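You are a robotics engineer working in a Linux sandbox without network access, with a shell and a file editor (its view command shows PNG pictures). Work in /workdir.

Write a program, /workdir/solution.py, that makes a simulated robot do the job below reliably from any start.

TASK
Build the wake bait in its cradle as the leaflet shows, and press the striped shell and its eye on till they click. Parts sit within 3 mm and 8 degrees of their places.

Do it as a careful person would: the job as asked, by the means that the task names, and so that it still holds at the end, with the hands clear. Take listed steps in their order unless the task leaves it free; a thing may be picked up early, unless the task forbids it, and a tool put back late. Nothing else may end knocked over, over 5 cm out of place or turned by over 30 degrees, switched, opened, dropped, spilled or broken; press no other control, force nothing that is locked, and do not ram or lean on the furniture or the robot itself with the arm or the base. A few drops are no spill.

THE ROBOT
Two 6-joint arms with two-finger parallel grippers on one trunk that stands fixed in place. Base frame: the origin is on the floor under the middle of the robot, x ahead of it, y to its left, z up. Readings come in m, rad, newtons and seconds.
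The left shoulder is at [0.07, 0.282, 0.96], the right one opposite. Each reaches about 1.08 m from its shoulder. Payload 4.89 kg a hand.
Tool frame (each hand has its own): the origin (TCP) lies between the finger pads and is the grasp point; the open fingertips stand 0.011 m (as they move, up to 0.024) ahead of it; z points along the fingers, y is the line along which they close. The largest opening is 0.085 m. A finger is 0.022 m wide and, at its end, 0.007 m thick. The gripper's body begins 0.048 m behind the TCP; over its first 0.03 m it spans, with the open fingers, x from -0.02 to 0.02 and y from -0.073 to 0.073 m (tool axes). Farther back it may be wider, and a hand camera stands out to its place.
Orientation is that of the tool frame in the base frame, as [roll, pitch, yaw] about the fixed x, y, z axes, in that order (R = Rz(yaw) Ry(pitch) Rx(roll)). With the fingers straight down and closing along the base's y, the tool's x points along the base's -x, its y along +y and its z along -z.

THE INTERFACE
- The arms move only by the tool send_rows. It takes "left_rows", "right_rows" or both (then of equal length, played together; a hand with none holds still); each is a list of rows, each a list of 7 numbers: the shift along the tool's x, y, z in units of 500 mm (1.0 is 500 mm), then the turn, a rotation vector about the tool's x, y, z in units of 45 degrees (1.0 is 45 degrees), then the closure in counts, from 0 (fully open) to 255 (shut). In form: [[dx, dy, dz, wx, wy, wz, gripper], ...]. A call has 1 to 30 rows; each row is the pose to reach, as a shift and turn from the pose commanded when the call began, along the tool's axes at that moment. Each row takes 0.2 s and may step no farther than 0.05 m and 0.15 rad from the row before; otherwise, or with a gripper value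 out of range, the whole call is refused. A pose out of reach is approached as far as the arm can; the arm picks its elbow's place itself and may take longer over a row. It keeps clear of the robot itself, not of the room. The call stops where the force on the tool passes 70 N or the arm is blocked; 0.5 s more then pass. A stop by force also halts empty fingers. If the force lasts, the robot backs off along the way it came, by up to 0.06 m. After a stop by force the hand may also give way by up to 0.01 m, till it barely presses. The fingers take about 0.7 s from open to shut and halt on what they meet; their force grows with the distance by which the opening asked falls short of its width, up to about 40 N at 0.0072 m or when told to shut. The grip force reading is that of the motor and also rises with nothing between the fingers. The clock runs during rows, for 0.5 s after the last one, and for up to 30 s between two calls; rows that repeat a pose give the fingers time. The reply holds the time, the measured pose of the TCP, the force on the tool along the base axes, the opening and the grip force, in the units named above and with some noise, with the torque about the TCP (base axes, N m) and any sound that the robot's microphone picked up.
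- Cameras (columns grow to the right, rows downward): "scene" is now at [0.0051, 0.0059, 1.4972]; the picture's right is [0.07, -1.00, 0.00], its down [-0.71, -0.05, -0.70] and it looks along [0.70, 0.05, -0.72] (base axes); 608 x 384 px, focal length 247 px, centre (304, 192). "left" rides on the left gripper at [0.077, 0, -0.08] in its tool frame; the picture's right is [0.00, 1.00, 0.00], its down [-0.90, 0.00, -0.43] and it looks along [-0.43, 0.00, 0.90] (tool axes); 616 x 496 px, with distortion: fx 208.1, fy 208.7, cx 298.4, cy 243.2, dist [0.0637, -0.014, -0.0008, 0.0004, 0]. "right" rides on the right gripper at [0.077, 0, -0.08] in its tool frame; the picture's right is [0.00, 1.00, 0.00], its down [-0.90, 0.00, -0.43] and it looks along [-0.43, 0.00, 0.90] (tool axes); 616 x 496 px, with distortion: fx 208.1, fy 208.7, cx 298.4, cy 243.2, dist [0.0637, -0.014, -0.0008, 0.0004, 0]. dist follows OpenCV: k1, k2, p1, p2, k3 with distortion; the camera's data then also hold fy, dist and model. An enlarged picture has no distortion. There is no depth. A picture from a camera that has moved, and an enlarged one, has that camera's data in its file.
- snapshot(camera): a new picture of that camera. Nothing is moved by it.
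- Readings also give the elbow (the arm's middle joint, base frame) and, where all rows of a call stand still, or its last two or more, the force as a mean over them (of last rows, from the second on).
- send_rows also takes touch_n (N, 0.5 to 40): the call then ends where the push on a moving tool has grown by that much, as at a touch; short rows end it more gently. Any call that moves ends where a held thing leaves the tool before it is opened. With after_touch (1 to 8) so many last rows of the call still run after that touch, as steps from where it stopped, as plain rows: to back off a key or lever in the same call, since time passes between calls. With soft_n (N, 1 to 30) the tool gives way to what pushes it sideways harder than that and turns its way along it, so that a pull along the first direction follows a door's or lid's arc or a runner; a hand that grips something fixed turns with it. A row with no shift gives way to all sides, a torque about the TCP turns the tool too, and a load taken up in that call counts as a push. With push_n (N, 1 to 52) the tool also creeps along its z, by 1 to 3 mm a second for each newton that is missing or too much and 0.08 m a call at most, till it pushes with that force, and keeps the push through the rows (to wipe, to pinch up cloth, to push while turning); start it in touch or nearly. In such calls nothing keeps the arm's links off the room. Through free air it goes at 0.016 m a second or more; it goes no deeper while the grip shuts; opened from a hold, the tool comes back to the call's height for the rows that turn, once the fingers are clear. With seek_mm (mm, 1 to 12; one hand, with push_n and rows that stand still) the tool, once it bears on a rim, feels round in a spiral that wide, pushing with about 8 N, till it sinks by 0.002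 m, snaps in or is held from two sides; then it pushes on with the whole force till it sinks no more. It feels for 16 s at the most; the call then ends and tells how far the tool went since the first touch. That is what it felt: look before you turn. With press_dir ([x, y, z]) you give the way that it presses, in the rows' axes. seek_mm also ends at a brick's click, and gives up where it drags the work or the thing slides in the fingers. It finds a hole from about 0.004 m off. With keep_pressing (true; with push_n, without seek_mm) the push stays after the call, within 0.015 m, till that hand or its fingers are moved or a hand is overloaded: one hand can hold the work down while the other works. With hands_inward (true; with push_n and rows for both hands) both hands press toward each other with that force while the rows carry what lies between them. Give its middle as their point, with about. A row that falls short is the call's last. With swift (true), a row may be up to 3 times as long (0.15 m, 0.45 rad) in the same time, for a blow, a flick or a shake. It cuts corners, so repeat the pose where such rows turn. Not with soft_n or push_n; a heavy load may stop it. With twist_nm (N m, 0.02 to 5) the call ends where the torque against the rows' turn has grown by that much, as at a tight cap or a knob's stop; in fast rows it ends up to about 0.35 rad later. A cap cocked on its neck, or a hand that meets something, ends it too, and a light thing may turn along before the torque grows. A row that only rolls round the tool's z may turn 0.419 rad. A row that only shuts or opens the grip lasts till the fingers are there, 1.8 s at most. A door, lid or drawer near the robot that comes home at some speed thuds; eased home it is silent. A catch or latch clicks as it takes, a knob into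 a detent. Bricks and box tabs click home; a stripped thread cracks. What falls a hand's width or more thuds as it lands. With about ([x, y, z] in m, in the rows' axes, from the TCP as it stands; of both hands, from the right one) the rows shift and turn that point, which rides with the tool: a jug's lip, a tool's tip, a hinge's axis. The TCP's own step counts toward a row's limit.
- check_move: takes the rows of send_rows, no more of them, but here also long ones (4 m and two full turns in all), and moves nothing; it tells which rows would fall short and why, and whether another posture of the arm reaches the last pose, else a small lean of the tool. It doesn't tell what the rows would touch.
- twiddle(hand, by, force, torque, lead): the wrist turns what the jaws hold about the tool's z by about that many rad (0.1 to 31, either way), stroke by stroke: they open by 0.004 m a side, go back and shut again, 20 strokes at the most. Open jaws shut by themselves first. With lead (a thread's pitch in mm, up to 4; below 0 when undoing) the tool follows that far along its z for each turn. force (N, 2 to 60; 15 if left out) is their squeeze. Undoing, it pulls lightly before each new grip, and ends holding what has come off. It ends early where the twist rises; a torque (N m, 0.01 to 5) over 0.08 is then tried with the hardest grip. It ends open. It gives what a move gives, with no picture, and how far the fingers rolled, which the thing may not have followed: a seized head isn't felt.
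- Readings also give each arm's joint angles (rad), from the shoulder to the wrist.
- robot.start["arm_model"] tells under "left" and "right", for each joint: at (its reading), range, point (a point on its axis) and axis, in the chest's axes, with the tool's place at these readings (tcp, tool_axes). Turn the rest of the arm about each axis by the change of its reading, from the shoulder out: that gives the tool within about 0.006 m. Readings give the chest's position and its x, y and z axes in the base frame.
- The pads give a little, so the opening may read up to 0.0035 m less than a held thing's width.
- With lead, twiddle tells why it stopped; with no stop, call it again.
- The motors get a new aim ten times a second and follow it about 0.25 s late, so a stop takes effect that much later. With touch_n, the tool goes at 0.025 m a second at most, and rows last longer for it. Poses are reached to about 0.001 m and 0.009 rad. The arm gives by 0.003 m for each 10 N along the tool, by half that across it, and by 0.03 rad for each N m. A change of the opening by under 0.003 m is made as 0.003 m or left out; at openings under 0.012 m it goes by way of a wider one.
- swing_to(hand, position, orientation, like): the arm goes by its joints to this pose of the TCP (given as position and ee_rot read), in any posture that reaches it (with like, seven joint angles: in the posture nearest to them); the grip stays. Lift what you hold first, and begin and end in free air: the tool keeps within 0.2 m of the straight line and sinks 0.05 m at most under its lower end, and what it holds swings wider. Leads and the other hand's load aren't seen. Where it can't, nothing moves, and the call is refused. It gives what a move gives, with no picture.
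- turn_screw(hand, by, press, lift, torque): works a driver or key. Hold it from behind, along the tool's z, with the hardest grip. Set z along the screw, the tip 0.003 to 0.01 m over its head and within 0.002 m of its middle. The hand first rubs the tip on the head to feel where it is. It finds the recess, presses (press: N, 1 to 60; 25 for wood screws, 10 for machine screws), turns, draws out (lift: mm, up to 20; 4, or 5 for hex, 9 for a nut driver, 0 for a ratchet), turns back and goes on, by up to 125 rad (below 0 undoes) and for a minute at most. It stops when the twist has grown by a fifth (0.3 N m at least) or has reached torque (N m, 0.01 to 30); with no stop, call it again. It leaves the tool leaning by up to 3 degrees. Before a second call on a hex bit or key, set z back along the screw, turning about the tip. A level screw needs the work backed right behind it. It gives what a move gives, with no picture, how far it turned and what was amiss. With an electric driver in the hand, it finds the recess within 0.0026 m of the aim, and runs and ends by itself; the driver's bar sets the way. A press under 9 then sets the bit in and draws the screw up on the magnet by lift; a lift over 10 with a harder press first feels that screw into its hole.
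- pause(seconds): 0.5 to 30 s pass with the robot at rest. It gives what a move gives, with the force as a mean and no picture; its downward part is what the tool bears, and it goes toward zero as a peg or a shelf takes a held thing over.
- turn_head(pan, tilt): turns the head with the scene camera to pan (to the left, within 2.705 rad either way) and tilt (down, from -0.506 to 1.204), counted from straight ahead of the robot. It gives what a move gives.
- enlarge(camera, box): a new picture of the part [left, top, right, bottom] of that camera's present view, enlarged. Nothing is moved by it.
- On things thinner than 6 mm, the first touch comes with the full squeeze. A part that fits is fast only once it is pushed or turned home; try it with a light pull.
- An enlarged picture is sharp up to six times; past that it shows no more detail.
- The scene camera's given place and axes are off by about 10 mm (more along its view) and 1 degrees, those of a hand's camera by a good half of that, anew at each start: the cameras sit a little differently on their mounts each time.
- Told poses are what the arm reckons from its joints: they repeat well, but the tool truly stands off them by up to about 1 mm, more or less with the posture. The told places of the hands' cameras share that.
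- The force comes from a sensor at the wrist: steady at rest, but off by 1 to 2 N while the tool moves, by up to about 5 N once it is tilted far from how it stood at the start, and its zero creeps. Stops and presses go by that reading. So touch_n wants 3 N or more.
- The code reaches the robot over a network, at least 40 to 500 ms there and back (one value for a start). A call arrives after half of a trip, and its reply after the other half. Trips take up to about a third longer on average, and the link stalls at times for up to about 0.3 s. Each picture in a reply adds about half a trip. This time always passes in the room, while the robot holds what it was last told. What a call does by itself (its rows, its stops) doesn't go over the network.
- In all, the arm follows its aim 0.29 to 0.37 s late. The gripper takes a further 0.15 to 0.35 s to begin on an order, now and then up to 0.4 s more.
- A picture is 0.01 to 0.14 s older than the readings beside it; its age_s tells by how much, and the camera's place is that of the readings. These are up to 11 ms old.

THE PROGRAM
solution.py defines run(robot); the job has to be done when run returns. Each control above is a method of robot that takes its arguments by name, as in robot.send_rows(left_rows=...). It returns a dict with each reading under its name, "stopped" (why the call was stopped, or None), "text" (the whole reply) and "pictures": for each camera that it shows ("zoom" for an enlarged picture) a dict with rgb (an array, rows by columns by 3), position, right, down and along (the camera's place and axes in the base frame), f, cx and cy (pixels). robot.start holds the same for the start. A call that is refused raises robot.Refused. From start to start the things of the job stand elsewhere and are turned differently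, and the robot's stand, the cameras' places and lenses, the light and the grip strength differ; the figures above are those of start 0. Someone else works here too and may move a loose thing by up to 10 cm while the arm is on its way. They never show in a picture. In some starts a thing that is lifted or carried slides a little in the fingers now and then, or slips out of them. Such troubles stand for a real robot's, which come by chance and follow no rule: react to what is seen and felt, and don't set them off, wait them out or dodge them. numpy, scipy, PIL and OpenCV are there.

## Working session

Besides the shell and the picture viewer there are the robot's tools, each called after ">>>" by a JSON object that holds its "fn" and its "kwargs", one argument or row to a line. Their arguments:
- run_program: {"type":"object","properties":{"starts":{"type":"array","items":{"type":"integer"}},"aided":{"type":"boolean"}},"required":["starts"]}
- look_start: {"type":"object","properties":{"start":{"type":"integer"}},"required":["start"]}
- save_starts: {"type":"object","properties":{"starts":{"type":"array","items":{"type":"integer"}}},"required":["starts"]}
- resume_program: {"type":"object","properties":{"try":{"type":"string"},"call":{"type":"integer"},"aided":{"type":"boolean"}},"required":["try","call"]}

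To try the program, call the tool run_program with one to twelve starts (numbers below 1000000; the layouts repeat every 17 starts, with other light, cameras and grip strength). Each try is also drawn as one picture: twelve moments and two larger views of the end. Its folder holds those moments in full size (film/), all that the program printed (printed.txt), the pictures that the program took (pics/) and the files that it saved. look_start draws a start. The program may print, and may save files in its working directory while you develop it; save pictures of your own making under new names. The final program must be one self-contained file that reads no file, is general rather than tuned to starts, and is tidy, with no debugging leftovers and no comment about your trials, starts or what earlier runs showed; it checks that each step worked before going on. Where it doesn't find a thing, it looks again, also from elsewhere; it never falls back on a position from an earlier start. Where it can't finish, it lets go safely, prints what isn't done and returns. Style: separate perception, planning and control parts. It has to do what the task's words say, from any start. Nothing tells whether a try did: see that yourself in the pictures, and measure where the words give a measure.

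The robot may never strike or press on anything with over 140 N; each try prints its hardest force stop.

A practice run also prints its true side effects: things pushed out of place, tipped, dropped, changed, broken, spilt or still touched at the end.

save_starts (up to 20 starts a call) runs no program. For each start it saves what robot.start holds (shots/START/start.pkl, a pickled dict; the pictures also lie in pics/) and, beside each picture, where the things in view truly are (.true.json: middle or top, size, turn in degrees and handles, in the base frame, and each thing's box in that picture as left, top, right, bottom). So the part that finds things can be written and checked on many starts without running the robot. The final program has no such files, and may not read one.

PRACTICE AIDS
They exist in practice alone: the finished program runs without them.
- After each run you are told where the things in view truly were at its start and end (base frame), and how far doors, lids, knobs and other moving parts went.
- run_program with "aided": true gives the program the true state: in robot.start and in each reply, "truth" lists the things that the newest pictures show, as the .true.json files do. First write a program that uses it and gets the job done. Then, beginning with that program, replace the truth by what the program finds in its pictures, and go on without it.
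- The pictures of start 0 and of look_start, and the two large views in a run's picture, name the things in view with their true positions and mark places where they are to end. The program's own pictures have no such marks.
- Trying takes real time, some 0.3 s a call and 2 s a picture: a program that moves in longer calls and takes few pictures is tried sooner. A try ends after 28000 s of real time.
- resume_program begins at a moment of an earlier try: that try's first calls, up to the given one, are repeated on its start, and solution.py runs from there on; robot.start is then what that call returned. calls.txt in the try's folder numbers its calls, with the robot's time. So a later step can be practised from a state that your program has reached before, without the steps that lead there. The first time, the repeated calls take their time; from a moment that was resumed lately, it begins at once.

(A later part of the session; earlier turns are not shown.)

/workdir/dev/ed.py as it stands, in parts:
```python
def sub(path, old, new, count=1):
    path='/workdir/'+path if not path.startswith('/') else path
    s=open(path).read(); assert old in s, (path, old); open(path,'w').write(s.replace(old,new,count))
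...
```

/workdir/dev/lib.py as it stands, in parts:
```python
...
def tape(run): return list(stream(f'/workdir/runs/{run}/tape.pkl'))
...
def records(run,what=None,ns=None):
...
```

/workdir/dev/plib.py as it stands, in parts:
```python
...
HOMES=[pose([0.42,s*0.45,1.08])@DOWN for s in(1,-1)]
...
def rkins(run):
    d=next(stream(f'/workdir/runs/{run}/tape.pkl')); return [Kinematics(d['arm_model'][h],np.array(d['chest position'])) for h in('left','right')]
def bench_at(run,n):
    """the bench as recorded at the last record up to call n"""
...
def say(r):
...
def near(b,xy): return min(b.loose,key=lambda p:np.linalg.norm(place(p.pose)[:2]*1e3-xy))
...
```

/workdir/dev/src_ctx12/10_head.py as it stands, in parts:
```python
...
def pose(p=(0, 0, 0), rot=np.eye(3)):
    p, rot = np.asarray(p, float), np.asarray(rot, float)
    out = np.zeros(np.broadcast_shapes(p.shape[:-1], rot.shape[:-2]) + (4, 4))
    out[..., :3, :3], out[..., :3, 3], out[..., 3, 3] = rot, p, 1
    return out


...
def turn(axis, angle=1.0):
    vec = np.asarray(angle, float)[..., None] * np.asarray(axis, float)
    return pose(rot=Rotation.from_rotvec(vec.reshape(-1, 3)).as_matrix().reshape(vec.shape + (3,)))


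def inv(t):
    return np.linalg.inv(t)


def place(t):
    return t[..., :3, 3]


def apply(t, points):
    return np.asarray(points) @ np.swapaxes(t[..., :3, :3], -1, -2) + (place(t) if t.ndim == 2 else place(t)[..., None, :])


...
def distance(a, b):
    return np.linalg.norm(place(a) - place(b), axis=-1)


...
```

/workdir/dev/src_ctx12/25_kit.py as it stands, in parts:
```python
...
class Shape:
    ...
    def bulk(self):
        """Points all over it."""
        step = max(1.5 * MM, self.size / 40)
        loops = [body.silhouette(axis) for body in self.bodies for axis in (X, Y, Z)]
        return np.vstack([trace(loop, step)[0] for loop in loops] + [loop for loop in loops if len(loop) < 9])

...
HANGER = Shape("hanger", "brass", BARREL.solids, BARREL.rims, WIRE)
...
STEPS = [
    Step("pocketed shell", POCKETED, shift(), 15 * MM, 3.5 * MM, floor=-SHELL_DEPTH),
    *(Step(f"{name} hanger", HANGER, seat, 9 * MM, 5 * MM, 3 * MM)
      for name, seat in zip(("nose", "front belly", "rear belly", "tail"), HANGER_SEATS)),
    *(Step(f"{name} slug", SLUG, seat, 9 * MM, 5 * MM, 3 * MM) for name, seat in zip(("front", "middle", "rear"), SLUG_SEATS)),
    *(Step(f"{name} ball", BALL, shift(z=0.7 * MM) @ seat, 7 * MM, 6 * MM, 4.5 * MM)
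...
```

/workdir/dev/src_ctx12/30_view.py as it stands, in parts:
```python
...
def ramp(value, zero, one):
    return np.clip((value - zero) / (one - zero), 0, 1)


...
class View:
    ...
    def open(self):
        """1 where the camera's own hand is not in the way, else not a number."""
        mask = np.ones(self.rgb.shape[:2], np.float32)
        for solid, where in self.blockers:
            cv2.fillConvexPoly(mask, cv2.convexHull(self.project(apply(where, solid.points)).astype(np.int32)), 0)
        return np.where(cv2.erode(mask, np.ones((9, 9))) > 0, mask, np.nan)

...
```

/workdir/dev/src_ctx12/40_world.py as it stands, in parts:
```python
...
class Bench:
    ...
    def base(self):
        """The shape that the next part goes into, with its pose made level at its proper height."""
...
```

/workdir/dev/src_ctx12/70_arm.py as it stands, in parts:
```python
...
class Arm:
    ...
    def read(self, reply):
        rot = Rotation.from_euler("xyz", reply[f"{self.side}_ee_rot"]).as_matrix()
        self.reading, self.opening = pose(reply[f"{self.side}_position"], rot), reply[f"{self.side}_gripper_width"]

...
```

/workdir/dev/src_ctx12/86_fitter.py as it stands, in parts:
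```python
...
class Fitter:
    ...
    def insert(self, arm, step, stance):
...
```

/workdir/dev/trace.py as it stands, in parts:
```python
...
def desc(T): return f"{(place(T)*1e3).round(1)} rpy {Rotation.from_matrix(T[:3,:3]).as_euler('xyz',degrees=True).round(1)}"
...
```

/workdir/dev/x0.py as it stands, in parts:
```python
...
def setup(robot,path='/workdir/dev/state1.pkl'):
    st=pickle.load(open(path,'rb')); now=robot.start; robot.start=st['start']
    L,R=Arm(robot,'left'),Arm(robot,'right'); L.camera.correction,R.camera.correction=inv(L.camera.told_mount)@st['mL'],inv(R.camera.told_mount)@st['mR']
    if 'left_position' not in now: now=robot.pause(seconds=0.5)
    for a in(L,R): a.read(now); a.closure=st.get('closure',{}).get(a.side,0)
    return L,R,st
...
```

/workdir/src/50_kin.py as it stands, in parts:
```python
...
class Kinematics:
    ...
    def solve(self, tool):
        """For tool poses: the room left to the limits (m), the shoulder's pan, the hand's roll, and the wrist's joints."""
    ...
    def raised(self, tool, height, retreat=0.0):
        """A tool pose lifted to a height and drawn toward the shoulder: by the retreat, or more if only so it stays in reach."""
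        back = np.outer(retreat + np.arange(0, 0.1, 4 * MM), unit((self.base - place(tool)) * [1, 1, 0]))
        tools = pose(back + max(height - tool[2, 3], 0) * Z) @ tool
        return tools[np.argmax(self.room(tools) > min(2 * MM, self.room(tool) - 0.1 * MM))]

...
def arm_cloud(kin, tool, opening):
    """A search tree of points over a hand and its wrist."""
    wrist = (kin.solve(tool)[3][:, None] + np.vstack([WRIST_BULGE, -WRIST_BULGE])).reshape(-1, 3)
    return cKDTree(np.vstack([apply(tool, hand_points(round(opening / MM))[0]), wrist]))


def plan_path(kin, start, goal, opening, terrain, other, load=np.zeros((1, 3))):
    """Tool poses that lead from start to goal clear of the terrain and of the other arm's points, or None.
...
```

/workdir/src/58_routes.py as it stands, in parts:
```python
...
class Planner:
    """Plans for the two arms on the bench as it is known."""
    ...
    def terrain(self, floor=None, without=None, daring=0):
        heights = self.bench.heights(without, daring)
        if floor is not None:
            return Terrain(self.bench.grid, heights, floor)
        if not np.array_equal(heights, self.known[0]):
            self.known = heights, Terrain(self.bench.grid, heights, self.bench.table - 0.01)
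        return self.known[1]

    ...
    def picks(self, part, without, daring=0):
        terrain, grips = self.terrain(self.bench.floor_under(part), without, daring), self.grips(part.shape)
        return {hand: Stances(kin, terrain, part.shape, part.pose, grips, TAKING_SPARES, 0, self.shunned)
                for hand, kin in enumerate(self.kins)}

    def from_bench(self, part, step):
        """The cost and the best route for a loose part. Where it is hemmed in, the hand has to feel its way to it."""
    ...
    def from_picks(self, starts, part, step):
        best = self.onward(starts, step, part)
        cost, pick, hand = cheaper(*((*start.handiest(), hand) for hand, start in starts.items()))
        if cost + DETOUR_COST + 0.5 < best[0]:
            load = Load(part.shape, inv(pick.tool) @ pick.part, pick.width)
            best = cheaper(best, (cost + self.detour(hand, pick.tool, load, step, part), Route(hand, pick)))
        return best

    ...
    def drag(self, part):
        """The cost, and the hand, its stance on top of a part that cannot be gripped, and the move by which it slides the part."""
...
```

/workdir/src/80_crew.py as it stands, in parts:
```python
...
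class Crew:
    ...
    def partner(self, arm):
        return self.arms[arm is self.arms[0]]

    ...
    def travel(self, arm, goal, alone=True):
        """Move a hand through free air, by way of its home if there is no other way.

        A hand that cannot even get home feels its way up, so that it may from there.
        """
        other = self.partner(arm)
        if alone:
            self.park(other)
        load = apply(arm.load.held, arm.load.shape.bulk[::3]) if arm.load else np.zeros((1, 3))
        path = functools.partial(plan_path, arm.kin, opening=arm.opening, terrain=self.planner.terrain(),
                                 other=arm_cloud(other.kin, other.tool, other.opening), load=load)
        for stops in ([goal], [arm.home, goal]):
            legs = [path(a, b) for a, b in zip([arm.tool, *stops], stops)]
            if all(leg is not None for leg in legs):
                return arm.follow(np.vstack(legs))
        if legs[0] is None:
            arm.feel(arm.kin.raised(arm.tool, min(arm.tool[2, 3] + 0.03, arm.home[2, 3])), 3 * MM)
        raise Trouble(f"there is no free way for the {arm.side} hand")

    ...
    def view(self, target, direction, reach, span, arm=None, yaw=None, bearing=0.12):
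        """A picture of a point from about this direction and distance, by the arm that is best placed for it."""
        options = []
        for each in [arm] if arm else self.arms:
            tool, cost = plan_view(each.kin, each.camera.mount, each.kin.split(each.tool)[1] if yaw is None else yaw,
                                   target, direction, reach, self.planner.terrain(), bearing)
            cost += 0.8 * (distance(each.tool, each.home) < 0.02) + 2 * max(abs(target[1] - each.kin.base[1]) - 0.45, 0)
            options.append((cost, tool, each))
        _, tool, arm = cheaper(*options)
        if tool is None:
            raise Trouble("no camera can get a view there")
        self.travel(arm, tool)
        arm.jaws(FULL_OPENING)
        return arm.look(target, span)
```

View /tmp/m.png

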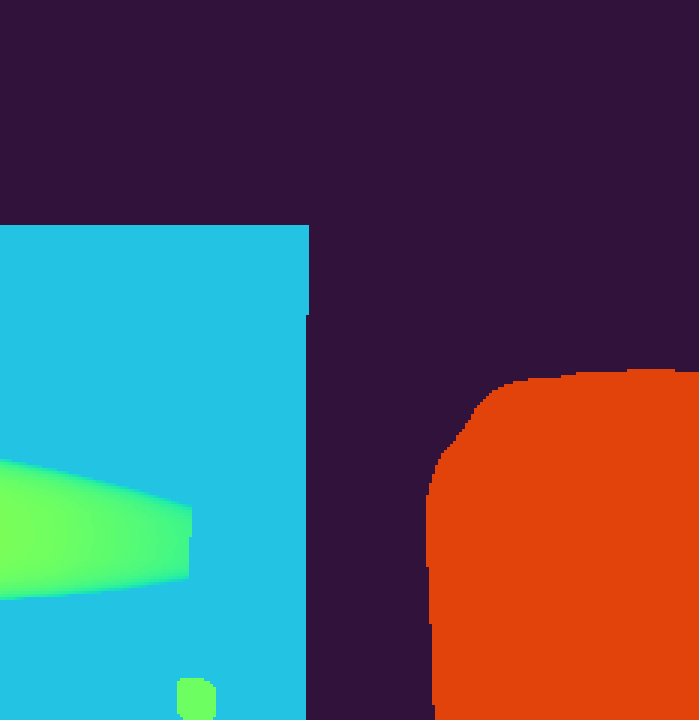

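```bash
cd /workdir; sed -i 's/min(arm.tool\[2, 3\] + 0.03, arm.home/min(arm.tool[2, 3] + 0.06, arm.home/' src/80_crew.py; cat > /tmp/a.py <<'E'
exec(open('/workdir/dev/plib.py').read())
run='032_start20'
R=list(records(run,('in_hand',)))[-1]
b=bench_at(run,R['n']); K=rkins(run); P=Planner(K,HOMES,b)
tool=R['views'][0].tool
held=inv(tool)@R['pose']; load=apply(held,HANGER.bulk[::3]); ter=P.terrain(); kin=K[1]
for i in range(4):
    p=plan_path(kin,tool,HOMES[1],0.002,ter,arm_cloud(K[0],HOMES[0],0.085),load); print(desc(tool),p is not None)
    if p is not None: print(place(p)[:5]*1e3); break
    tool=kin.raised(tool,tool[2,3]+.06)
b=bench_at(run,279); P=Planner(K,HOMES,b); part=near(b,[825,-270]); print(desc(part.pose)); c,r=P.from_bench(part,STEPS[4]); print(c,say(r))
c,(h,st,mv)=P.drag(part); print(c,h,desc(st.tool),mv*1e3)
for d in range(4):
    c,r=P.from_picks(P.picks(part,part,d),part,STEPS[4]); print(d,c,say(r))
E
python3 /tmp/a.py; grep -n -B6 -A6 "fell short" runs/032_start32/trace.txt | cut -c1-200
```

```text
[ 921.6 -274.7  802.3] rpy [-179.1  -10.3 -164.8] False
[ 909.8 -276.7  862.3] rpy [-179.1  -10.3 -164.8] True
[[ 880.99 -286.91  875.1 ]
 [ 852.18 -297.11  887.9 ]
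 [ 823.37 -307.3   900.71]
 [ 794.55 -317.49  913.52]
 [ 765.74 -327.68  926.32]]
[ 825.3 -269.8  745.7] rpy [90.   0.2 13.8]
15.572877594399088 R w10 lean 9/0 yaw 103 o16 u-14 v4 HANDOVER 80
8.625342803229245 1 [ 825.8 -271.7  776.9] rpy [180.  -20.  -76.2] [-135.     -0.99    0.  ]
0 inf NONE
1 inf NONE
2 inf NONE
3 6.572877594399088 R w10 lean 9/0 yaw 103 o16 u-14 v4 HANDOVER 80
28-[  97    41]    close [799. 217. 758.] slug 0.43/0.84=0.365 [798.8 216.9 758.3] rpy [ 0.  -0.   2.4] TRUE e1.0 t0
29-[ 103    42]    close [771. 205. 767.] ball 0.57/0.85=0.483 [770.9 205.5 766.4] rpy [ 4.7  0.  -0.9] TRUE e0.8 t0
30-[ 109    44]    close [808. 288. 758.] slug 0.45/0.76=0.340 [807.7 287.7 757.8] rpy [-0.6  0.5  0.3] TRUE e0.8 t0
31-[ 115    46]    close [722. 206. 768.] ball 0.58/0.89=0.513 [720.8 205.6 766.5] rpy [-11.7   0.5 -10.2] TRUE e0.8 t0
32-[ 121    48]    close [828. 254. 757.] slug 0.47/0.80=0.378 [827.8 253.6 757.9] rpy [-0.1 -0.1  1. ] TRUE e0.7 t0
33-[ 127    50]    close [ 608. -197.  745.] hanger 0.49/0.91=0.444 [ 608.  -197.8  744.8] rpy [ 90.   -1.7 109. ] TRUE e0.6 t90
34:[ 128    50] !! take_stock Trouble the left hand fell short of its way
35-[ 128    50] take_stock
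36-[ 160    54]    large cradle 0.90 [735.1  48.5 762.5] rpy [  0.   0. -76.]
37-[ 160    55]    large pocketed shell 0.99 [921.1 132.4 766.9] rpy [ -1.    0.2 -68.6]
38-[ 160    55]    large striped shell 0.85 [890.9 -83.9 748.3] rpy [ -0.4   0.  -92. ]
39-[ 160    78]    hints h0.46 e0.46 h0.42 s0.36 s0.34 s0.34 h0.33 b0.33 s0.28 h0.28 s0.25 s0.25 l0.24 s0.24 s0.21 s0.16 s0.14 b0.13 s0.10 s0.09 s0.09 s0.07 l0.07 s0.06 s0.06 s0.06 s0.06 s0.06 s0.05 l
40-[ 166    79]    close [720. 207. 770.] ball 0.59/0.79=0.467 [721.4 205.3 767.1] rpy [-0.2 -2.5 -4. ] TRUE e0.5 t0
```

```bash
cd /workdir; cat > /tmp/a.py <<'E'
exec(open('/workdir/dev/plib.py').read())
run='032_start32'
T=tape(run); K=rkins(run)
for n in (126,127,128,129,130):
    name,kw,r=T[n]; print(n,name,{k:(len(v) if isinstance(v,list) else v) for k,v in kw.items()}); print('  ',r['text'][:700].replace('\n',' | '))
name,kw,r=T[128]; r0=T[127][2]
t0=pose(r0['left_position'],Rotation.from_euler('xyz',r0['left_ee_rot']).as_matrix())
rows=np.array(kw['left_rows']); tools=t0@pose(rows[:,:3]*.5,turn(rows[:,3:6]*np.pi/4)[:,:3,:3])
room,pan,roll,_=K[0].solve(tools)
for t,a,b,c in zip(tools,room,pan,roll): print(desc(t),'%.0f %.2f %.2f'%(a*1e3,b,c))
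E
python3 /tmp/a.py
```

```text
126 send_rows {'left_rows': 14}
   clock: 258.5 | left_position: [0.5093, -0.2638, 0.8074] | left_ee_rot: [-2.812, -0.504, 0.438] | left_ft_force: [-1.0, -0.8, 0.4] | left_mean force: [-1.31, -0.59, 0.58] | left_ft_torque: [0.04, -0.12, -0.01] | left_gripper_width: 0.0851 | left_finger_force: 0.1 | left_joint angles: [0.974, 1.208, 0.0, 0.553, 1.471, 2.096, -1.564] | left_elbow: [0.2769, 0.0871, 1.1111] | right_position: [0.4199, -0.4495, 1.0783] | right_ee_rot: [3.138, 0.002, 3.14] | right_ft_force: [0.0, -0.3, -0.3] | right_mean force: [-0.19, -0.11, -0.2] | right_ft_torque: [0.06, -0.02, 0.0] | right_gripper_width: 0.0851 | right_finger_force: 0.1 | right_joint angles: [-0.464, -0.375, 0.0, 2.035, 1.66, 1.567, -0.464] | right_elbow: [-0.076, -0.3441, 1.3561]
127 enlarge {'camera': 'left', 'box': 4}
   4.94 times; it has an f, cx and cy of its own
128 send_rows {'left_rows': 7}
   clock: 261.0 | left_position: [0.5126, -0.2643, 0.8095] | left_ee_rot: [-2.834, -0.485, 0.45] | left_ft_force: [-1.6, 0.0, 0.1] | left_ft_torque: [-0.05, -0.23, -0.11] | left_gripper_width: 0.0851 | left_finger_force: 0.0 | left_joint angles: [0.967, 1.192, 0.0, 0.576, 1.503, 2.077, -1.58] | left_elbow: [0.279, 0.0908, 1.117] | left hand out of reach, approached as far as the arm can: row 1 (row 1: the arm would meet the other arm; short by 0.013 m and 0.087 rad) | right_position: [0.42, -0.4494, 1.0783] | right_ee_rot: [3.138, 0.002, 3.14] | right_ft_force: [0.1, 0.0, 0.0] | right_ft_torque: [0.02, -0.01, 0.0] | right_gripper_width: 0.0851 | right_finger_force: 0.1 | right_joint angles: [-0.464, -0.375, 0.0, 2.035, 1.66, 
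129 send_rows {'left_rows': 19}
   clock: 265.6 | left_position: [0.5883, 0.2811, 0.9598] | left_ee_rot: [-3.141, 0.009, 0.518] | left_ft_force: [-1.0, 1.1, 0.5] | left_mean force: [-0.98, 1.18, 0.54] | left_ft_torque: [-0.14, -0.16, -0.02] | left_gripper_width: 0.0851 | left_finger_force: 0.1 | left_joint angles: [0.007, 0.19, 0.0, 1.843, 2.026, 1.567, -2.616] | left_elbow: [0.1398, 0.4119, 1.3769] | right_position: [0.4201, -0.4493, 1.0783] | right_ee_rot: [3.138, 0.002, 3.14] | right_ft_force: [0.1, -0.2, -0.1] | right_mean force: [0.01, -0.24, -0.3] | right_ft_torque: [0.04, 0.01, -0.01] | right_gripper_width: 0.0851 | right_finger_force: 0.0 | right_joint angles: [-0.464, -0.374, 0.0, 2.035, 1.66, 1.567, -0.463] | right_elbow: [-0.076, -0.3441, 1.3561] | lef
130 enlarge {'camera': 'left', 'box': 4}
   1.73 times; it has an f, cx and cy of its ownTraceback (most recent call last):
  File "/tmp/a.py", line 7, in <module>
    t0=pose(r0['left_position'],Rotation.from_euler('xyz',r0['left_ee_rot']).as_matrix())
            ~~^^^^^^^^^^^^^^^^^
KeyError: 'left_position'
```

```bash
cd /workdir; cat > /tmp/e.py <<'E'
import sys; sys.path.insert(0,'/workdir/dev')
from ed import *
sub('src/80_crew.py','''            cost += 0.8 * (distance(each.tool, each.home) < 0.02) + 2 * max(abs(target[1] - each.kin.base[1]) - 0.45, 0)
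            options.append((cost, tool, each))
''','''            crowding = 2 * ramp(np.linalg.norm((target - place(self.partner(each).home))[:2]), 0.42, 0.28)
            options.append((cost + crowding + 0.8 * (distance(each.tool, each.home) < 0.02), tool, each))
''')
E
python3 /tmp/e.py; python3 dev/build.py dev/trace.py dev/record.py; python3 -c "import solution"; ls dev/resume.txt; df -h /workdir | tail -1; du -sh runs
```

```text
/dev/vda        252G   11G   72G  13% /
8.5G	runs
ls: cannot access 'dev/resume.txt': No such file or directory
```

>>> {"fn": "run_program", "kwargs": {
  "starts": [37,17,19,21,24,25,26,27],
  "aided": true
}}

```text
start 37: the program did not end by itself; ended at 619 s after 268 calls; force stops 0; side effects: wb hanger3 is still touched; picture: runs/033_start37/film.png
truly, at the start (base frame, m): lure cradle middle [0.717, 0.052, 0.764], turned 90.0 degrees; pocketed lure shell middle [0.885, 0.127, 0.758], turned 94.0 degrees; ballast slug middle [0.775, 0.314, 0.749], turned 60.0 degrees; rattle ball middle [0.671, 0.205, 0.767], turned -90.0 degrees; ballast slug middle [0.612, 0.227, 0.746], turned -93.0 degrees; rattle ball middle [0.721, 0.205, 0.767], turned -90.0 degrees; ballast slug middle [0.631, 0.272, 0.758], turned -75.0 degrees; rattle ball middle [0.771, 0.205, 0.767], turned -90.0 degrees; hook hanger middle [0.597, 0.049, 0.745], turned 148.0 degrees; hook hanger middle [0.948, 0.021, 0.758], turned 106.0 degrees; hook hanger middle [0.801, -0.125, 0.754], turned 90.0 degrees; hook hanger middle [0.836, -0.266, 0.745], turned 14.0 degrees; diving lip middle [0.73, -0.22, 0.768], turned -90.0 degrees; striped lure shell middle [0.867, -0.122, 0.758], turned -94.0 degrees; lure eye middle [0.727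, -0.247, 0.756], turned 22.0 degrees; folded teal t-shirt middle [0.782, -0.402, 0.792], turned -90.0 degrees
truly, at the end (base frame, m): lure cradle middle [0.717, 0.052, 0.764], turned 91.0 degrees; pocketed lure shell middle [0.717, 0.051, 0.774], turned 90.0 degrees; ballast slug middle [0.775, 0.314, 0.749], turned 60.0 degrees; rattle ball middle [0.671, 0.205, 0.767], turned -90.0 degrees; ballast slug middle [0.612, 0.227, 0.746], turned -93.0 degrees; rattle ball middle [0.721, 0.205, 0.767], turned -90.0 degrees; ballast slug middle [0.631, 0.272, 0.758], turned -75.0 degrees; rattle ball middle [0.771, 0.205, 0.767], turned -90.0 degrees; hook hanger middle [0.738, 0.005, 0.782], turned -1.0 degrees; hook hanger middle [0.718, -0.039, 0.782], turned -91.0 degrees; hook hanger middle [0.734, 0.104, 0.782], turned 1.0 degrees; hook hanger middle [0.836, -0.266, 0.795], turned 14.0 degrees; diving lip middle [0.73, -0.22, 0.768], turned -90.0 degrees; striped lure shell middle [0.867, -0.122, 0.758], turned -94.0 degrees; lure eye middle [0.727, -0.247, 0.756], turned 22.0 degrees; folded teal t-shirt middle [0.781, -0.402, 0.792], turned -90.0 degrees

start 17: the program ran to its end; ended at 1100 s after 542 calls; force stops 0; side effects: none; picture: runs/033_start17/film.png
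truly, at the start (base frame, m): lure cradle middle [0.71, -0.05, 0.764], turned 1.0 degrees; pocketed lure shell middle [0.891, 0.155, 0.758], turned -88.0 degrees; ballast slug middle [0.742, 0.315, 0.749], turned 104.0 degrees; rattle ball middle [0.671, 0.205, 0.767], turned -90.0 degrees; ballast slug middle [0.693, 0.328, 0.745], turned 179.0 degrees; rattle ball middle [0.721, 0.205, 0.767], turned -90.0 degrees; ballast slug middle [0.749, 0.242, 0.758], turned -22.0 degrees; rattle ball middle [0.771, 0.205, 0.767], turned -90.0 degrees; hook hanger middle [0.906, -0.192, 0.758], turned -56.0 degrees; hook hanger middle [0.887, -0.049, 0.758], turned -87.0 degrees; hook hanger middle [0.97, 0.09, 0.75], turned -122.0 degrees; hook hanger middle [0.654, -0.17, 0.758], turned -47.0 degrees; diving lip middle [0.73, -0.22, 0.768], turned -90.0 degrees; striped lure shell middle [0.726, 0.094, 0.758], turned -17.0 degrees; lure eye middle [0.86, -0.222, 0.756], turned -131.0 degrees; teal t-shirt middle [0.776, 0.464, 0.779], its own corners (two of the hem, then the upper outer ends) [[0.771, 0.383, 0.746], [0.753, 0.459, 0.745], [0.874, 0.48, 0.745], [0.703, 0.403, 0.747]], the middle of its top edge [0.829, 0.555, 0.746], 17% lying open
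truly, at the end (base frame, m): lure cradle middle [0.71, -0.05, 0.764], turned 1.0 degrees; pocketed lure shell middle [0.71, -0.05, 0.774], turned 2.0 degrees; ballast slug middle [0.688, -0.06, 0.782], turned -123.0 degrees; rattle ball middle [0.723, -0.04, 0.783], turned 75.0 degrees; ballast slug middle [0.736, -0.058, 0.782], turned -99.0 degrees; rattle ball middle [0.675, -0.042, 0.783], turned -124.0 degrees; ballast slug middle [0.712, -0.059, 0.782], turned 16.0 degrees; rattle ball middle [0.699, -0.041, 0.783], turned -128.0 degrees; hook hanger middle [0.763, -0.064, 0.782], turned -87.0 degrees; hook hanger middle [0.8, -0.047, 0.782], turned 2.0 degrees; hook hanger middle [0.62, -0.054, 0.782], turned -178.0 degrees; diving lip middle [0.647, -0.083, 0.782], turned 1.0 degrees; striped lure shell middle [0.71, -0.05, 0.791], turned 2.0 degrees; lure eye middle [0.646, -0.046, 0.801], turned 173.0 degrees
The wake bait is built; the striped shell and the eye have clicked.
calls 542 cpu 123 clock 1100.1 rss 635

start 19: the program ran to its end; ended at 906 s after 466 calls; force stops 0; side effects: none; picture: runs/033_start19/film.png
truly, at the start (base frame, m): lure cradle middle [0.786, 0.025, 0.764], turned -90.0 degrees; pocketed lure shell middle [0.925, 0.17, 0.758], turned 63.0 degrees; ballast slug middle [0.696, 0.179, 0.758], turned -89.0 degrees; rattle ball middle [0.721, 0.205, 0.767], turned -90.0 degrees; ballast slug middle [0.751, 0.303, 0.758], turned -15.0 degrees; rattle ball middle [0.771, 0.205, 0.767], turned -90.0 degrees; ballast slug middle [0.845, 0.295, 0.758], turned 40.0 degrees; rattle ball middle [0.821, 0.205, 0.767], turned -90.0 degrees; hook hanger middle [0.856, -0.211, 0.762], turned -42.0 degrees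; hook hanger middle [0.977, 0.034, 0.758], turned -13.0 degrees; hook hanger middle [0.872, -0.118, 0.758], turned 124.0 degrees; hook hanger middle [0.689, -0.028, 0.758], turned 29.0 degrees; diving lip middle [0.78, -0.22, 0.768], turned -90.0 degrees; striped lure shell middle [0.948, -0.12, 0.758], turned 83.0 degrees; lure eye middle [0.758, -0.196, 0.756], turned 110.0 degrees; teal t-shirt middle [0.826, 0.464, 0.779], its own corners (two of the hem, then the upper outer ends) [[0.821, 0.383, 0.746], [0.803, 0.459, 0.745], [0.924, 0.48, 0.745], [0.753, 0.403, 0.747]], the middle of its top edge [0.879, 0.555, 0.746], 17% lying open
truly, at the end (base frame, m): lure cradle middle [0.786, 0.025, 0.764], turned -90.0 degrees; pocketed lure shell middle [0.786, 0.024, 0.774], turned -89.0 degrees; ballast slug middle [0.777, 0.022, 0.782], turned 132.0 degrees; rattle ball middle [0.795, 0.035, 0.783], turned -127.0 degrees; ballast slug middle [0.777, 0.046, 0.782], turned -29.0 degrees; rattle ball middle [0.795, 0.059, 0.783], turned -84.0 degrees; ballast slug middle [0.778, -0.002, 0.782], turned -125.0 degrees; rattle ball middle [0.796, 0.011, 0.783], turned 162.0 degrees; hook hanger middle [0.783, 0.114, 0.782], turned 93.0 degrees; hook hanger middle [0.764, 0.069, 0.782], turned -178.0 degrees; hook hanger middle [0.788, -0.066, 0.782], turned -88.0 degrees; diving lip middle [0.753, 0.087, 0.782], turned -89.0 degrees; striped lure shell middle [0.785, 0.024, 0.791], turned -89.0 degrees; lure eye middle [0.791, 0.088, 0.801], turned 20.0 degrees
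The wake bait is built; the striped shell and the eye have clicked.
calls 466 cpu 102 clock 906.2 rss 541

start 21: the program ran to its end; ended at 1255 s after 613 calls; force stops 0; side effects: none; picture: runs/033_start21/film.png
truly, at the start (base frame, m): lure cradle middle [0.786, 0.075, 0.764], turned -90.0 degrees; pocketed lure shell middle [0.941, 0.205, 0.758], turned -88.0 degrees; ballast slug middle [0.755, 0.347, 0.758], turned -132.0 degrees; rattle ball middle [0.721, 0.255, 0.767], turned -90.0 degrees; ballast slug middle [0.692, 0.095, 0.758], turned 157.0 degrees; rattle ball middle [0.771, 0.255, 0.767], turned -90.0 degrees; ballast slug middle [0.692, 0.295, 0.758], turned -14.0 degrees; rattle ball middle [0.821, 0.255, 0.767], turned -90.0 degrees; hook hanger middle [0.726, -0.128, 0.758], turned 2.0 degrees; hook hanger middle [0.83, -0.078, 0.762], turned -49.0 degrees; hook hanger middle [0.715, -0.17, 0.761], turned 138.0 degrees; diving lip middle [0.78, -0.17, 0.768], turned -90.0 degrees; striped lure shell middle [0.958, -0.095, 0.758], turned 106.0 degrees; lure eye middle [0.873, -0.139, 0.756], turned -104.0 degrees; folded teal t-shirt middle [0.832, -0.352, 0.792], turned -90.0 degrees; folded teal t-shirt middle [0.837, -0.357, 0.771], turned -89.0 degrees
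truly, at the end (base frame, m): lure cradle middle [0.786, 0.075, 0.764], turned -90.0 degrees; pocketed lure shell middle [0.786, 0.075, 0.774], turned -89.0 degrees; ballast slug middle [0.778, 0.072, 0.782], turned 71.0 degrees; rattle ball middle [0.795, 0.109, 0.783], turned 2.0 degrees; ballast slug middle [0.778, 0.049, 0.782], turned -127.0 degrees; rattle ball middle [0.796, 0.061, 0.783], turned -119.0 degrees; ballast slug middle [0.777, 0.096, 0.782], turned 43.0 degrees; rattle ball middle [0.796, 0.085, 0.783], turned 120.0 degrees; hook hanger middle [0.784, 0.165, 0.782], turned 92.0 degrees; hook hanger middle [0.787, -0.015, 0.782], turned -89.0 degrees; hook hanger middle [0.771, 0.023, 0.782], turned -178.0 degrees; diving lip middle [0.754, 0.138, 0.782], turned -90.0 degrees; striped lure shell middle [0.786, 0.075, 0.791], turned -89.0 degrees; lure eye middle [0.791, 0.139, 0.801], turned 127.0 degrees
The wake bait is built; the striped shell and the eye have clicked.
calls 613 cpu 176 clock 1254.5 rss 623

start 24: the program ran to its end; ended at 1116 s after 555 calls; force stops 0; side effects: none; picture: runs/033_start24/film.png
truly, at the start (base frame, m): lure cradle middle [0.736, 0.025, 0.764], turned -90.0 degrees; pocketed lure shell middle [0.898, 0.13, 0.758], turned 82.0 degrees; ballast slug middle [0.603, 0.297, 0.745], turned -90.0 degrees; rattle ball middle [0.671, 0.205, 0.767], turned -90.0 degrees; ballast slug middle [0.635, 0.122, 0.758], turned -96.0 degrees; rattle ball middle [0.721, 0.205, 0.767], turned -90.0 degrees; ballast slug middle [0.847, 0.311, 0.749], turned -93.0 degrees; rattle ball middle [0.771, 0.205, 0.767], turned -90.0 degrees; hook hanger middle [0.606, -0.038, 0.745], turned -75.0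 degrees; hook hanger middle [0.824, -0.057, 0.758], turned -117.0 degrees; hook hanger middle [0.961, -0.149, 0.758], turned 2.0 degrees; hook hanger middle [0.843, -0.203, 0.758], turned -166.0 degrees; diving lip middle [0.73, -0.22, 0.768], turned -90.0 degrees; striped lure shell middle [0.891, -0.085, 0.758], turned -92.0 degrees; lure eye middle [0.753, -0.174, 0.756], turned -171.0 degrees; teal t-shirt middle [0.776, 0.464, 0.779], its own corners (two of the hem, then the upper outer ends) [[0.771, 0.383, 0.746], [0.753, 0.459, 0.745], [0.874, 0.48, 0.745], [0.703, 0.403, 0.747]], the middle of its top edge [0.829, 0.555, 0.746], 17% lying open
truly, at the end (base frame, m): lure cradle middle [0.736, 0.025, 0.764], turned -90.0 degrees; pocketed lure shell middle [0.735, 0.025, 0.774], turned -90.0 degrees; ballast slug middle [0.726, -0.001, 0.782], turned -123.0 degrees; rattle ball middle [0.744, 0.059, 0.783], turned -78.0 degrees; ballast slug middle [0.725, 0.047, 0.782], turned -43.0 degrees; rattle ball middle [0.744, 0.035, 0.783], turned 124.0 degrees; ballast slug middle [0.726, 0.023, 0.782], turned 91.0 degrees; rattle ball middle [0.744, 0.011, 0.783], turned 32.0 degrees; hook hanger middle [0.735, -0.065, 0.782], turned -88.0 degrees; hook hanger middle [0.714, 0.071, 0.782], turned -180.0 degrees; hook hanger middle [0.734, 0.115, 0.782], turned 92.0 degrees; hook hanger middle [0.719, -0.027, 0.782], turned 180.0 degrees; diving lip middle [0.704, 0.088, 0.782], turned -91.0 degrees; striped lure shell middle [0.734, 0.025, 0.791], turned -90.0 degrees; lure eye middle [0.741, 0.089, 0.801], turned 52.0 degrees
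Setback: a part slipped out of the right hand.
The wake bait is built; the striped shell and the eye have clicked.
calls 555 cpu 150 clock 1116.1 rss 543

start 25: the program ran to its end; ended at 2378 s after 981 calls; force stops 0; side effects: none; picture: runs/033_start25/film.png
truly, at the start (base frame, m): lure cradle middle [0.786, 0.125, 0.764], turned -90.0 degrees; pocketed lure shell middle [0.941, 0.255, 0.758], turned -88.0 degrees; ballast slug middle [0.8, 0.422, 0.745], turned -178.0 degrees; rattle ball middle [0.721, 0.305, 0.767], turned -90.0 degrees; ballast slug middle [1.012, 0.324, 0.758], turned 45.0 degrees; rattle ball middle [0.771, 0.305, 0.767], turned -90.0 degrees; ballast slug middle [0.838, 0.425, 0.745], turned 176.0 degrees; rattle ball middle [0.821, 0.305, 0.767], turned -90.0 degrees; hook hanger middle [0.909, -0.141, 0.758], turned -22.0 degrees; hook hanger middle [0.789, -0.034, 0.761], turned 155.0 degrees; hook hanger middle [0.994, -0.026, 0.758], turned 100.0 degrees; hook hanger middle [0.684, -0.068, 0.758], turned 47.0 degrees; diving lip middle [0.78, -0.12, 0.768], turned -90.0 degrees; striped lure shell middle [0.941, 0.015, 0.758], turned -92.0 degrees; lure eye middle [0.785, -0.094, 0.756], turned -143.0 degrees; teal t-shirt middle [0.826, 0.564, 0.779], its own corners (two of the hem, then the upper outer ends) [[0.821, 0.483, 0.746], [0.803, 0.559, 0.745], [0.924, 0.58, 0.745], [0.753, 0.503, 0.747]], the middle of its top edge [0.879, 0.655, 0.746], 17% lying open
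truly, at the end (base frame, m): lure cradle middle [0.786, 0.125, 0.764], turned -90.0 degrees; pocketed lure shell middle [0.786, 0.125, 0.774], turned -91.0 degrees; ballast slug middle [0.777, 0.122, 0.782], turned 56.0 degrees; rattle ball middle [0.796, 0.159, 0.783], turned -159.0 degrees; ballast slug middle [0.777, 0.147, 0.782], turned 131.0 degrees; rattle ball middle [0.795, 0.11, 0.783], turned -73.0 degrees; ballast slug middle [0.776, 0.099, 0.782], turned 101.0 degrees; rattle ball middle [0.795, 0.134, 0.783], turned -50.0 degrees; hook hanger middle [0.786, 0.214, 0.782], turned 90.0 degrees; hook hanger middle [0.769, 0.073, 0.782], turned -180.0 degrees; hook hanger middle [0.784, 0.035, 0.782], turned -91.0 degrees; hook hanger middle [0.765, 0.171, 0.782], turned 180.0 degrees; diving lip middle [0.755, 0.188, 0.782], turned -91.0 degrees; striped lure shell middle [0.884, 0.061, 0.758], turned -101.0 degrees; lure eye middle [0.785, -0.094, 0.756], turned -144.0 degrees
Stopped: the striped shell failed too often.
Not done: striped shell, eye.
calls 981 cpu 228 clock 2378.0 rss 761

start 26: the program ran to its end; ended at 1226 s after 519 calls; force stops 0; side effects: none; picture: runs/033_start26/film.png
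truly, at the start (base frame, m): lure cradle middle [0.786, 0.075, 0.764], turned -90.0 degrees; pocketed lure shell middle [0.933, 0.229, 0.758], turned -59.0 degrees; ballast slug middle [0.702, 0.03, 0.758], turned 171.0 degrees; rattle ball middle [0.721, 0.255, 0.767], turned -90.0 degrees; ballast slug middle [0.685, 0.323, 0.758], turned 154.0 degrees; rattle ball middle [0.771, 0.255, 0.767], turned -90.0 degrees; ballast slug middle [0.861, 0.368, 0.745], turned 177.0 degrees; rattle ball middle [0.821, 0.255, 0.767], turned -90.0 degrees; hook hanger middle [0.844, -0.137, 0.758], turned -69.0 degrees; hook hanger middle [0.882, 0.029, 0.758], turned 132.0 degrees; hook hanger middle [0.884, -0.047, 0.758], turned 131.0 degrees; hook hanger middle [0.685, 0.115, 0.758], turned 74.0 degrees; diving lip middle [0.78, -0.17, 0.768], turned -90.0 degrees; striped lure shell middle [0.941, -0.035, 0.758], turned -92.0 degrees; lure eye middle [0.886, -0.135, 0.756], turned 101.0 degrees; folded teal t-shirt middle [0.832, -0.352, 0.792], turned -90.0 degrees
truly, at the end (base frame, m): lure cradle middle [0.786, 0.075, 0.764], turned -90.0 degrees; pocketed lure shell middle [0.786, 0.074, 0.774], turned -89.0 degrees; ballast slug middle [0.777, 0.096, 0.782], turned 45.0 degrees; rattle ball middle [0.795, 0.109, 0.783], turned -174.0 degrees; ballast slug middle [0.777, 0.072, 0.782], turned 62.0 degrees; rattle ball middle [0.796, 0.061, 0.783], turned 134.0 degrees; ballast slug middle [0.778, 0.048, 0.782], turned -63.0 degrees; rattle ball middle [0.795, 0.085, 0.783], turned 32.0 degrees; hook hanger middle [0.784, 0.164, 0.782], turned 93.0 degrees; hook hanger middle [0.764, 0.12, 0.782], turned -178.0 degrees; hook hanger middle [0.788, -0.015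, 0.782], turned -89.0 degrees; diving lip middle [0.754, 0.137, 0.782], turned -90.0 degrees; striped lure shell middle [0.786, 0.074, 0.791], turned -89.0 degrees; lure eye middle [0.791, 0.138, 0.801], turned -99.0 degrees
The wake bait is built; the striped shell and the eye have clicked.
calls 519 cpu 118 clock 1226.3 rss 673

start 27: the program ran to its end; ended at 908 s after 461 calls; force stops 0; side effects: none; picture: runs/033_start27/film.png
truly, at the start (base frame, m): lure cradle middle [0.736, 0.075, 0.764], turned -90.0 degrees; pocketed lure shell middle [0.891, 0.205, 0.758], turned -88.0 degrees; ballast slug middle [0.667, 0.216, 0.758], turned 163.0 degrees; rattle ball middle [0.671, 0.255, 0.767], turned -90.0 degrees; ballast slug middle [0.818, 0.305, 0.758], turned -3.0 degrees; rattle ball middle [0.721, 0.255, 0.767], turned -90.0 degrees; ballast slug middle [0.901, 0.322, 0.758], turned 161.0 degrees; rattle ball middle [0.771, 0.255, 0.767], turned -90.0 degrees; hook hanger middle [0.858, -0.171, 0.758], turned -89.0 degrees; hook hanger middle [0.83, 0.002, 0.758], turned -90.0 degrees; hook hanger middle [0.951, 0.128, 0.758], turned 105.0 degrees; hook hanger middle [0.624, -0.077, 0.758], turned 135.0 degrees; diving lip middle [0.73, -0.17, 0.768], turned -90.0 degrees; striped lure shell middle [0.891, -0.035, 0.758], turned -92.0 degrees; lure eye middle [0.667, -0.122, 0.756], turned -139.0 degrees; teal t-shirt middle [0.776, 0.514, 0.779], its own corners (two of the hem, then the upper outer ends) [[0.771, 0.433, 0.746], [0.753, 0.509, 0.745], [0.874, 0.53, 0.745], [0.703, 0.453, 0.747]], the middle of its top edge [0.829, 0.605, 0.746], 17% lying open
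truly, at the end (base frame, m): lure cradle middle [0.736, 0.075, 0.764], turned -90.0 degrees; pocketed lure shell middle [0.736, 0.075, 0.774], turned -89.0 degrees; ballast slug middle [0.727, 0.048, 0.782], turned -86.0 degrees; rattle ball middle [0.745, 0.109, 0.783], turned -101.0 degrees; ballast slug middle [0.726, 0.097, 0.782], turned -36.0 degrees; rattle ball middle [0.745, 0.085, 0.783], turned 99.0 degrees; ballast slug middle [0.727, 0.073, 0.782], turned -58.0 degrees; rattle ball middle [0.746, 0.061, 0.783], turned 38.0 degrees; hook hanger middle [0.721, 0.022, 0.782], turned -178.0 degrees; hook hanger middle [0.714, 0.12, 0.782], turned -178.0 degrees; hook hanger middle [0.734, 0.164, 0.782], turned 90.0 degrees; hook hanger middle [0.738, -0.015, 0.782], turned -87.0 degrees; diving lip middle [0.704, 0.137, 0.782], turned -89.0 degrees; striped lure shell middle [0.735, 0.075, 0.791], turned -89.0 degrees; lure eye middle [0.741, 0.139, 0.801], turned 154.0 degrees
The wake bait is built; the striped shell and the eye have clicked.
calls 461 cpu 102 clock 907.8 rss 530
```

```bash
cd /workdir; ls -la runs/033_start37; cat runs/033_start37/printed.txt; tail -22 runs/033_start37/trace.txt | cut -c1-200; dmesg 2>/dev/null | tail -3
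```

```text
total 43276
drwxr-xr-x  4 agent agent     4096 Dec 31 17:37 .
drwxr-xr-x 81 agent agent     4096 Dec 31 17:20 ..
-rw-r--r--  1 agent agent     5556 Jan  1  1970 calls.txt
drwxr-xr-x  2 agent agent     4096 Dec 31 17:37 film
-rw-r--r--  1 agent agent  1420431 Jan  1  1970 film.png
-rw-r--r--  1 agent agent  2123526 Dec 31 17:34 log.pkl
drwxr-xr-x  2 agent agent    12288 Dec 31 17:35 pics
-rw-r--r--  1 agent agent        0 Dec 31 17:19 printed.txt
-rw-r--r--  1 agent agent   141458 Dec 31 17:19 solution.py
-rw-r--r--  1 agent agent 40569858 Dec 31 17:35 tape.pkl
-rw-r--r--  1 agent agent     9835 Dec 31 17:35 trace.txt
[ 232    73]    in hand hanger 1.00 [23.7  0.  20.5] rpy [-89.5   1.6 179.7] change [-0.22  0.04 -0.29] [-0.5 -1.6 -0.4] TRUE e1.1 t91
[ 232    73]    plan from_hand 0 route[L HANDOVER]
[ 232    73] hand_over left route[L HANDOVER]
[ 234    74]    in hand hanger 1.00 [23.7  0.1 20.5] rpy [-89.9   1.4 179.9] change [ 0.07  0.03 -0.09] [0.4 0.1 0.2] TRUE e1.9 t131
[ 235    74]    jaws 20.0 -> 20.0
[ 238    74]    fit hand_over hanger 0.93 moved [ 0.9 -1.   0. ] rpy [0.3 0.1 0.1] TRUE e0.9 t131
[ 243    74]    jaws 4.5 -> 10.0
[ 244    74]    jaws 11.6 -> 12.0
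[ 246    74]    in hand hanger 0.98 [ 5.9 -0.1 26.7] rpy [ -0.4  -0.4 -30.1] change [-0.08 -0.07  0.41] [-0.6 -0.2 -0.1] TRUE e1.0 t131
[ 246    74]    plan from_hand 1 route[R put(lean -1/0 yaw 150 w10 o14)]
[ 246    74] insert right <rear belly hanger> (lean -1/0 yaw 150 w10 o14)
[ 251    75]    in hand hanger 0.98 [ 5.6 -0.1 27.1] rpy [ -0.4  -0.2 -30.2] change [-0.28 -0.01  0.41] [ 0.1  0.2 -0.1] TRUE e1.1 t178
[ 252    75]    fit refit_base pocketed shell 0.96 moved [0.5 0.  0.4] rpy [ 2.  -0.  -0.5] 
[ 256    75]    lower touch False F [0.1, -0.3, 0.4] part-seat [0.22 0.08 0.04]
[ 257    75]    jaws 14.0 -> 14.0
[ 259    75]    fit sits hanger 0.89 moved [-0.6 -0.4  0.7] rpy [ 0.1  0.  -1.2] TRUE e0.9 t178
[ 259    75] BUILT rear belly hanger
[ 259    77]    plan from_bench hanger@[ 825. -268.  746.] (16.12 route[R pick(lean 9/0 yaw 104 w10 o21) HANDOVER])
[ 259    77] pick right hanger@[ 825. -268.  746.] (lean 9/0 yaw 104 w10 o21)
[ 260    77]    jaws 21.0 -> 20.8
[ 262    78]    fit approach hanger 0.95 moved [ 0.26  0.04 -0.03] TRUE e1.1 t90
[ 265    78]    jaws 4.5 -> 10.0
```

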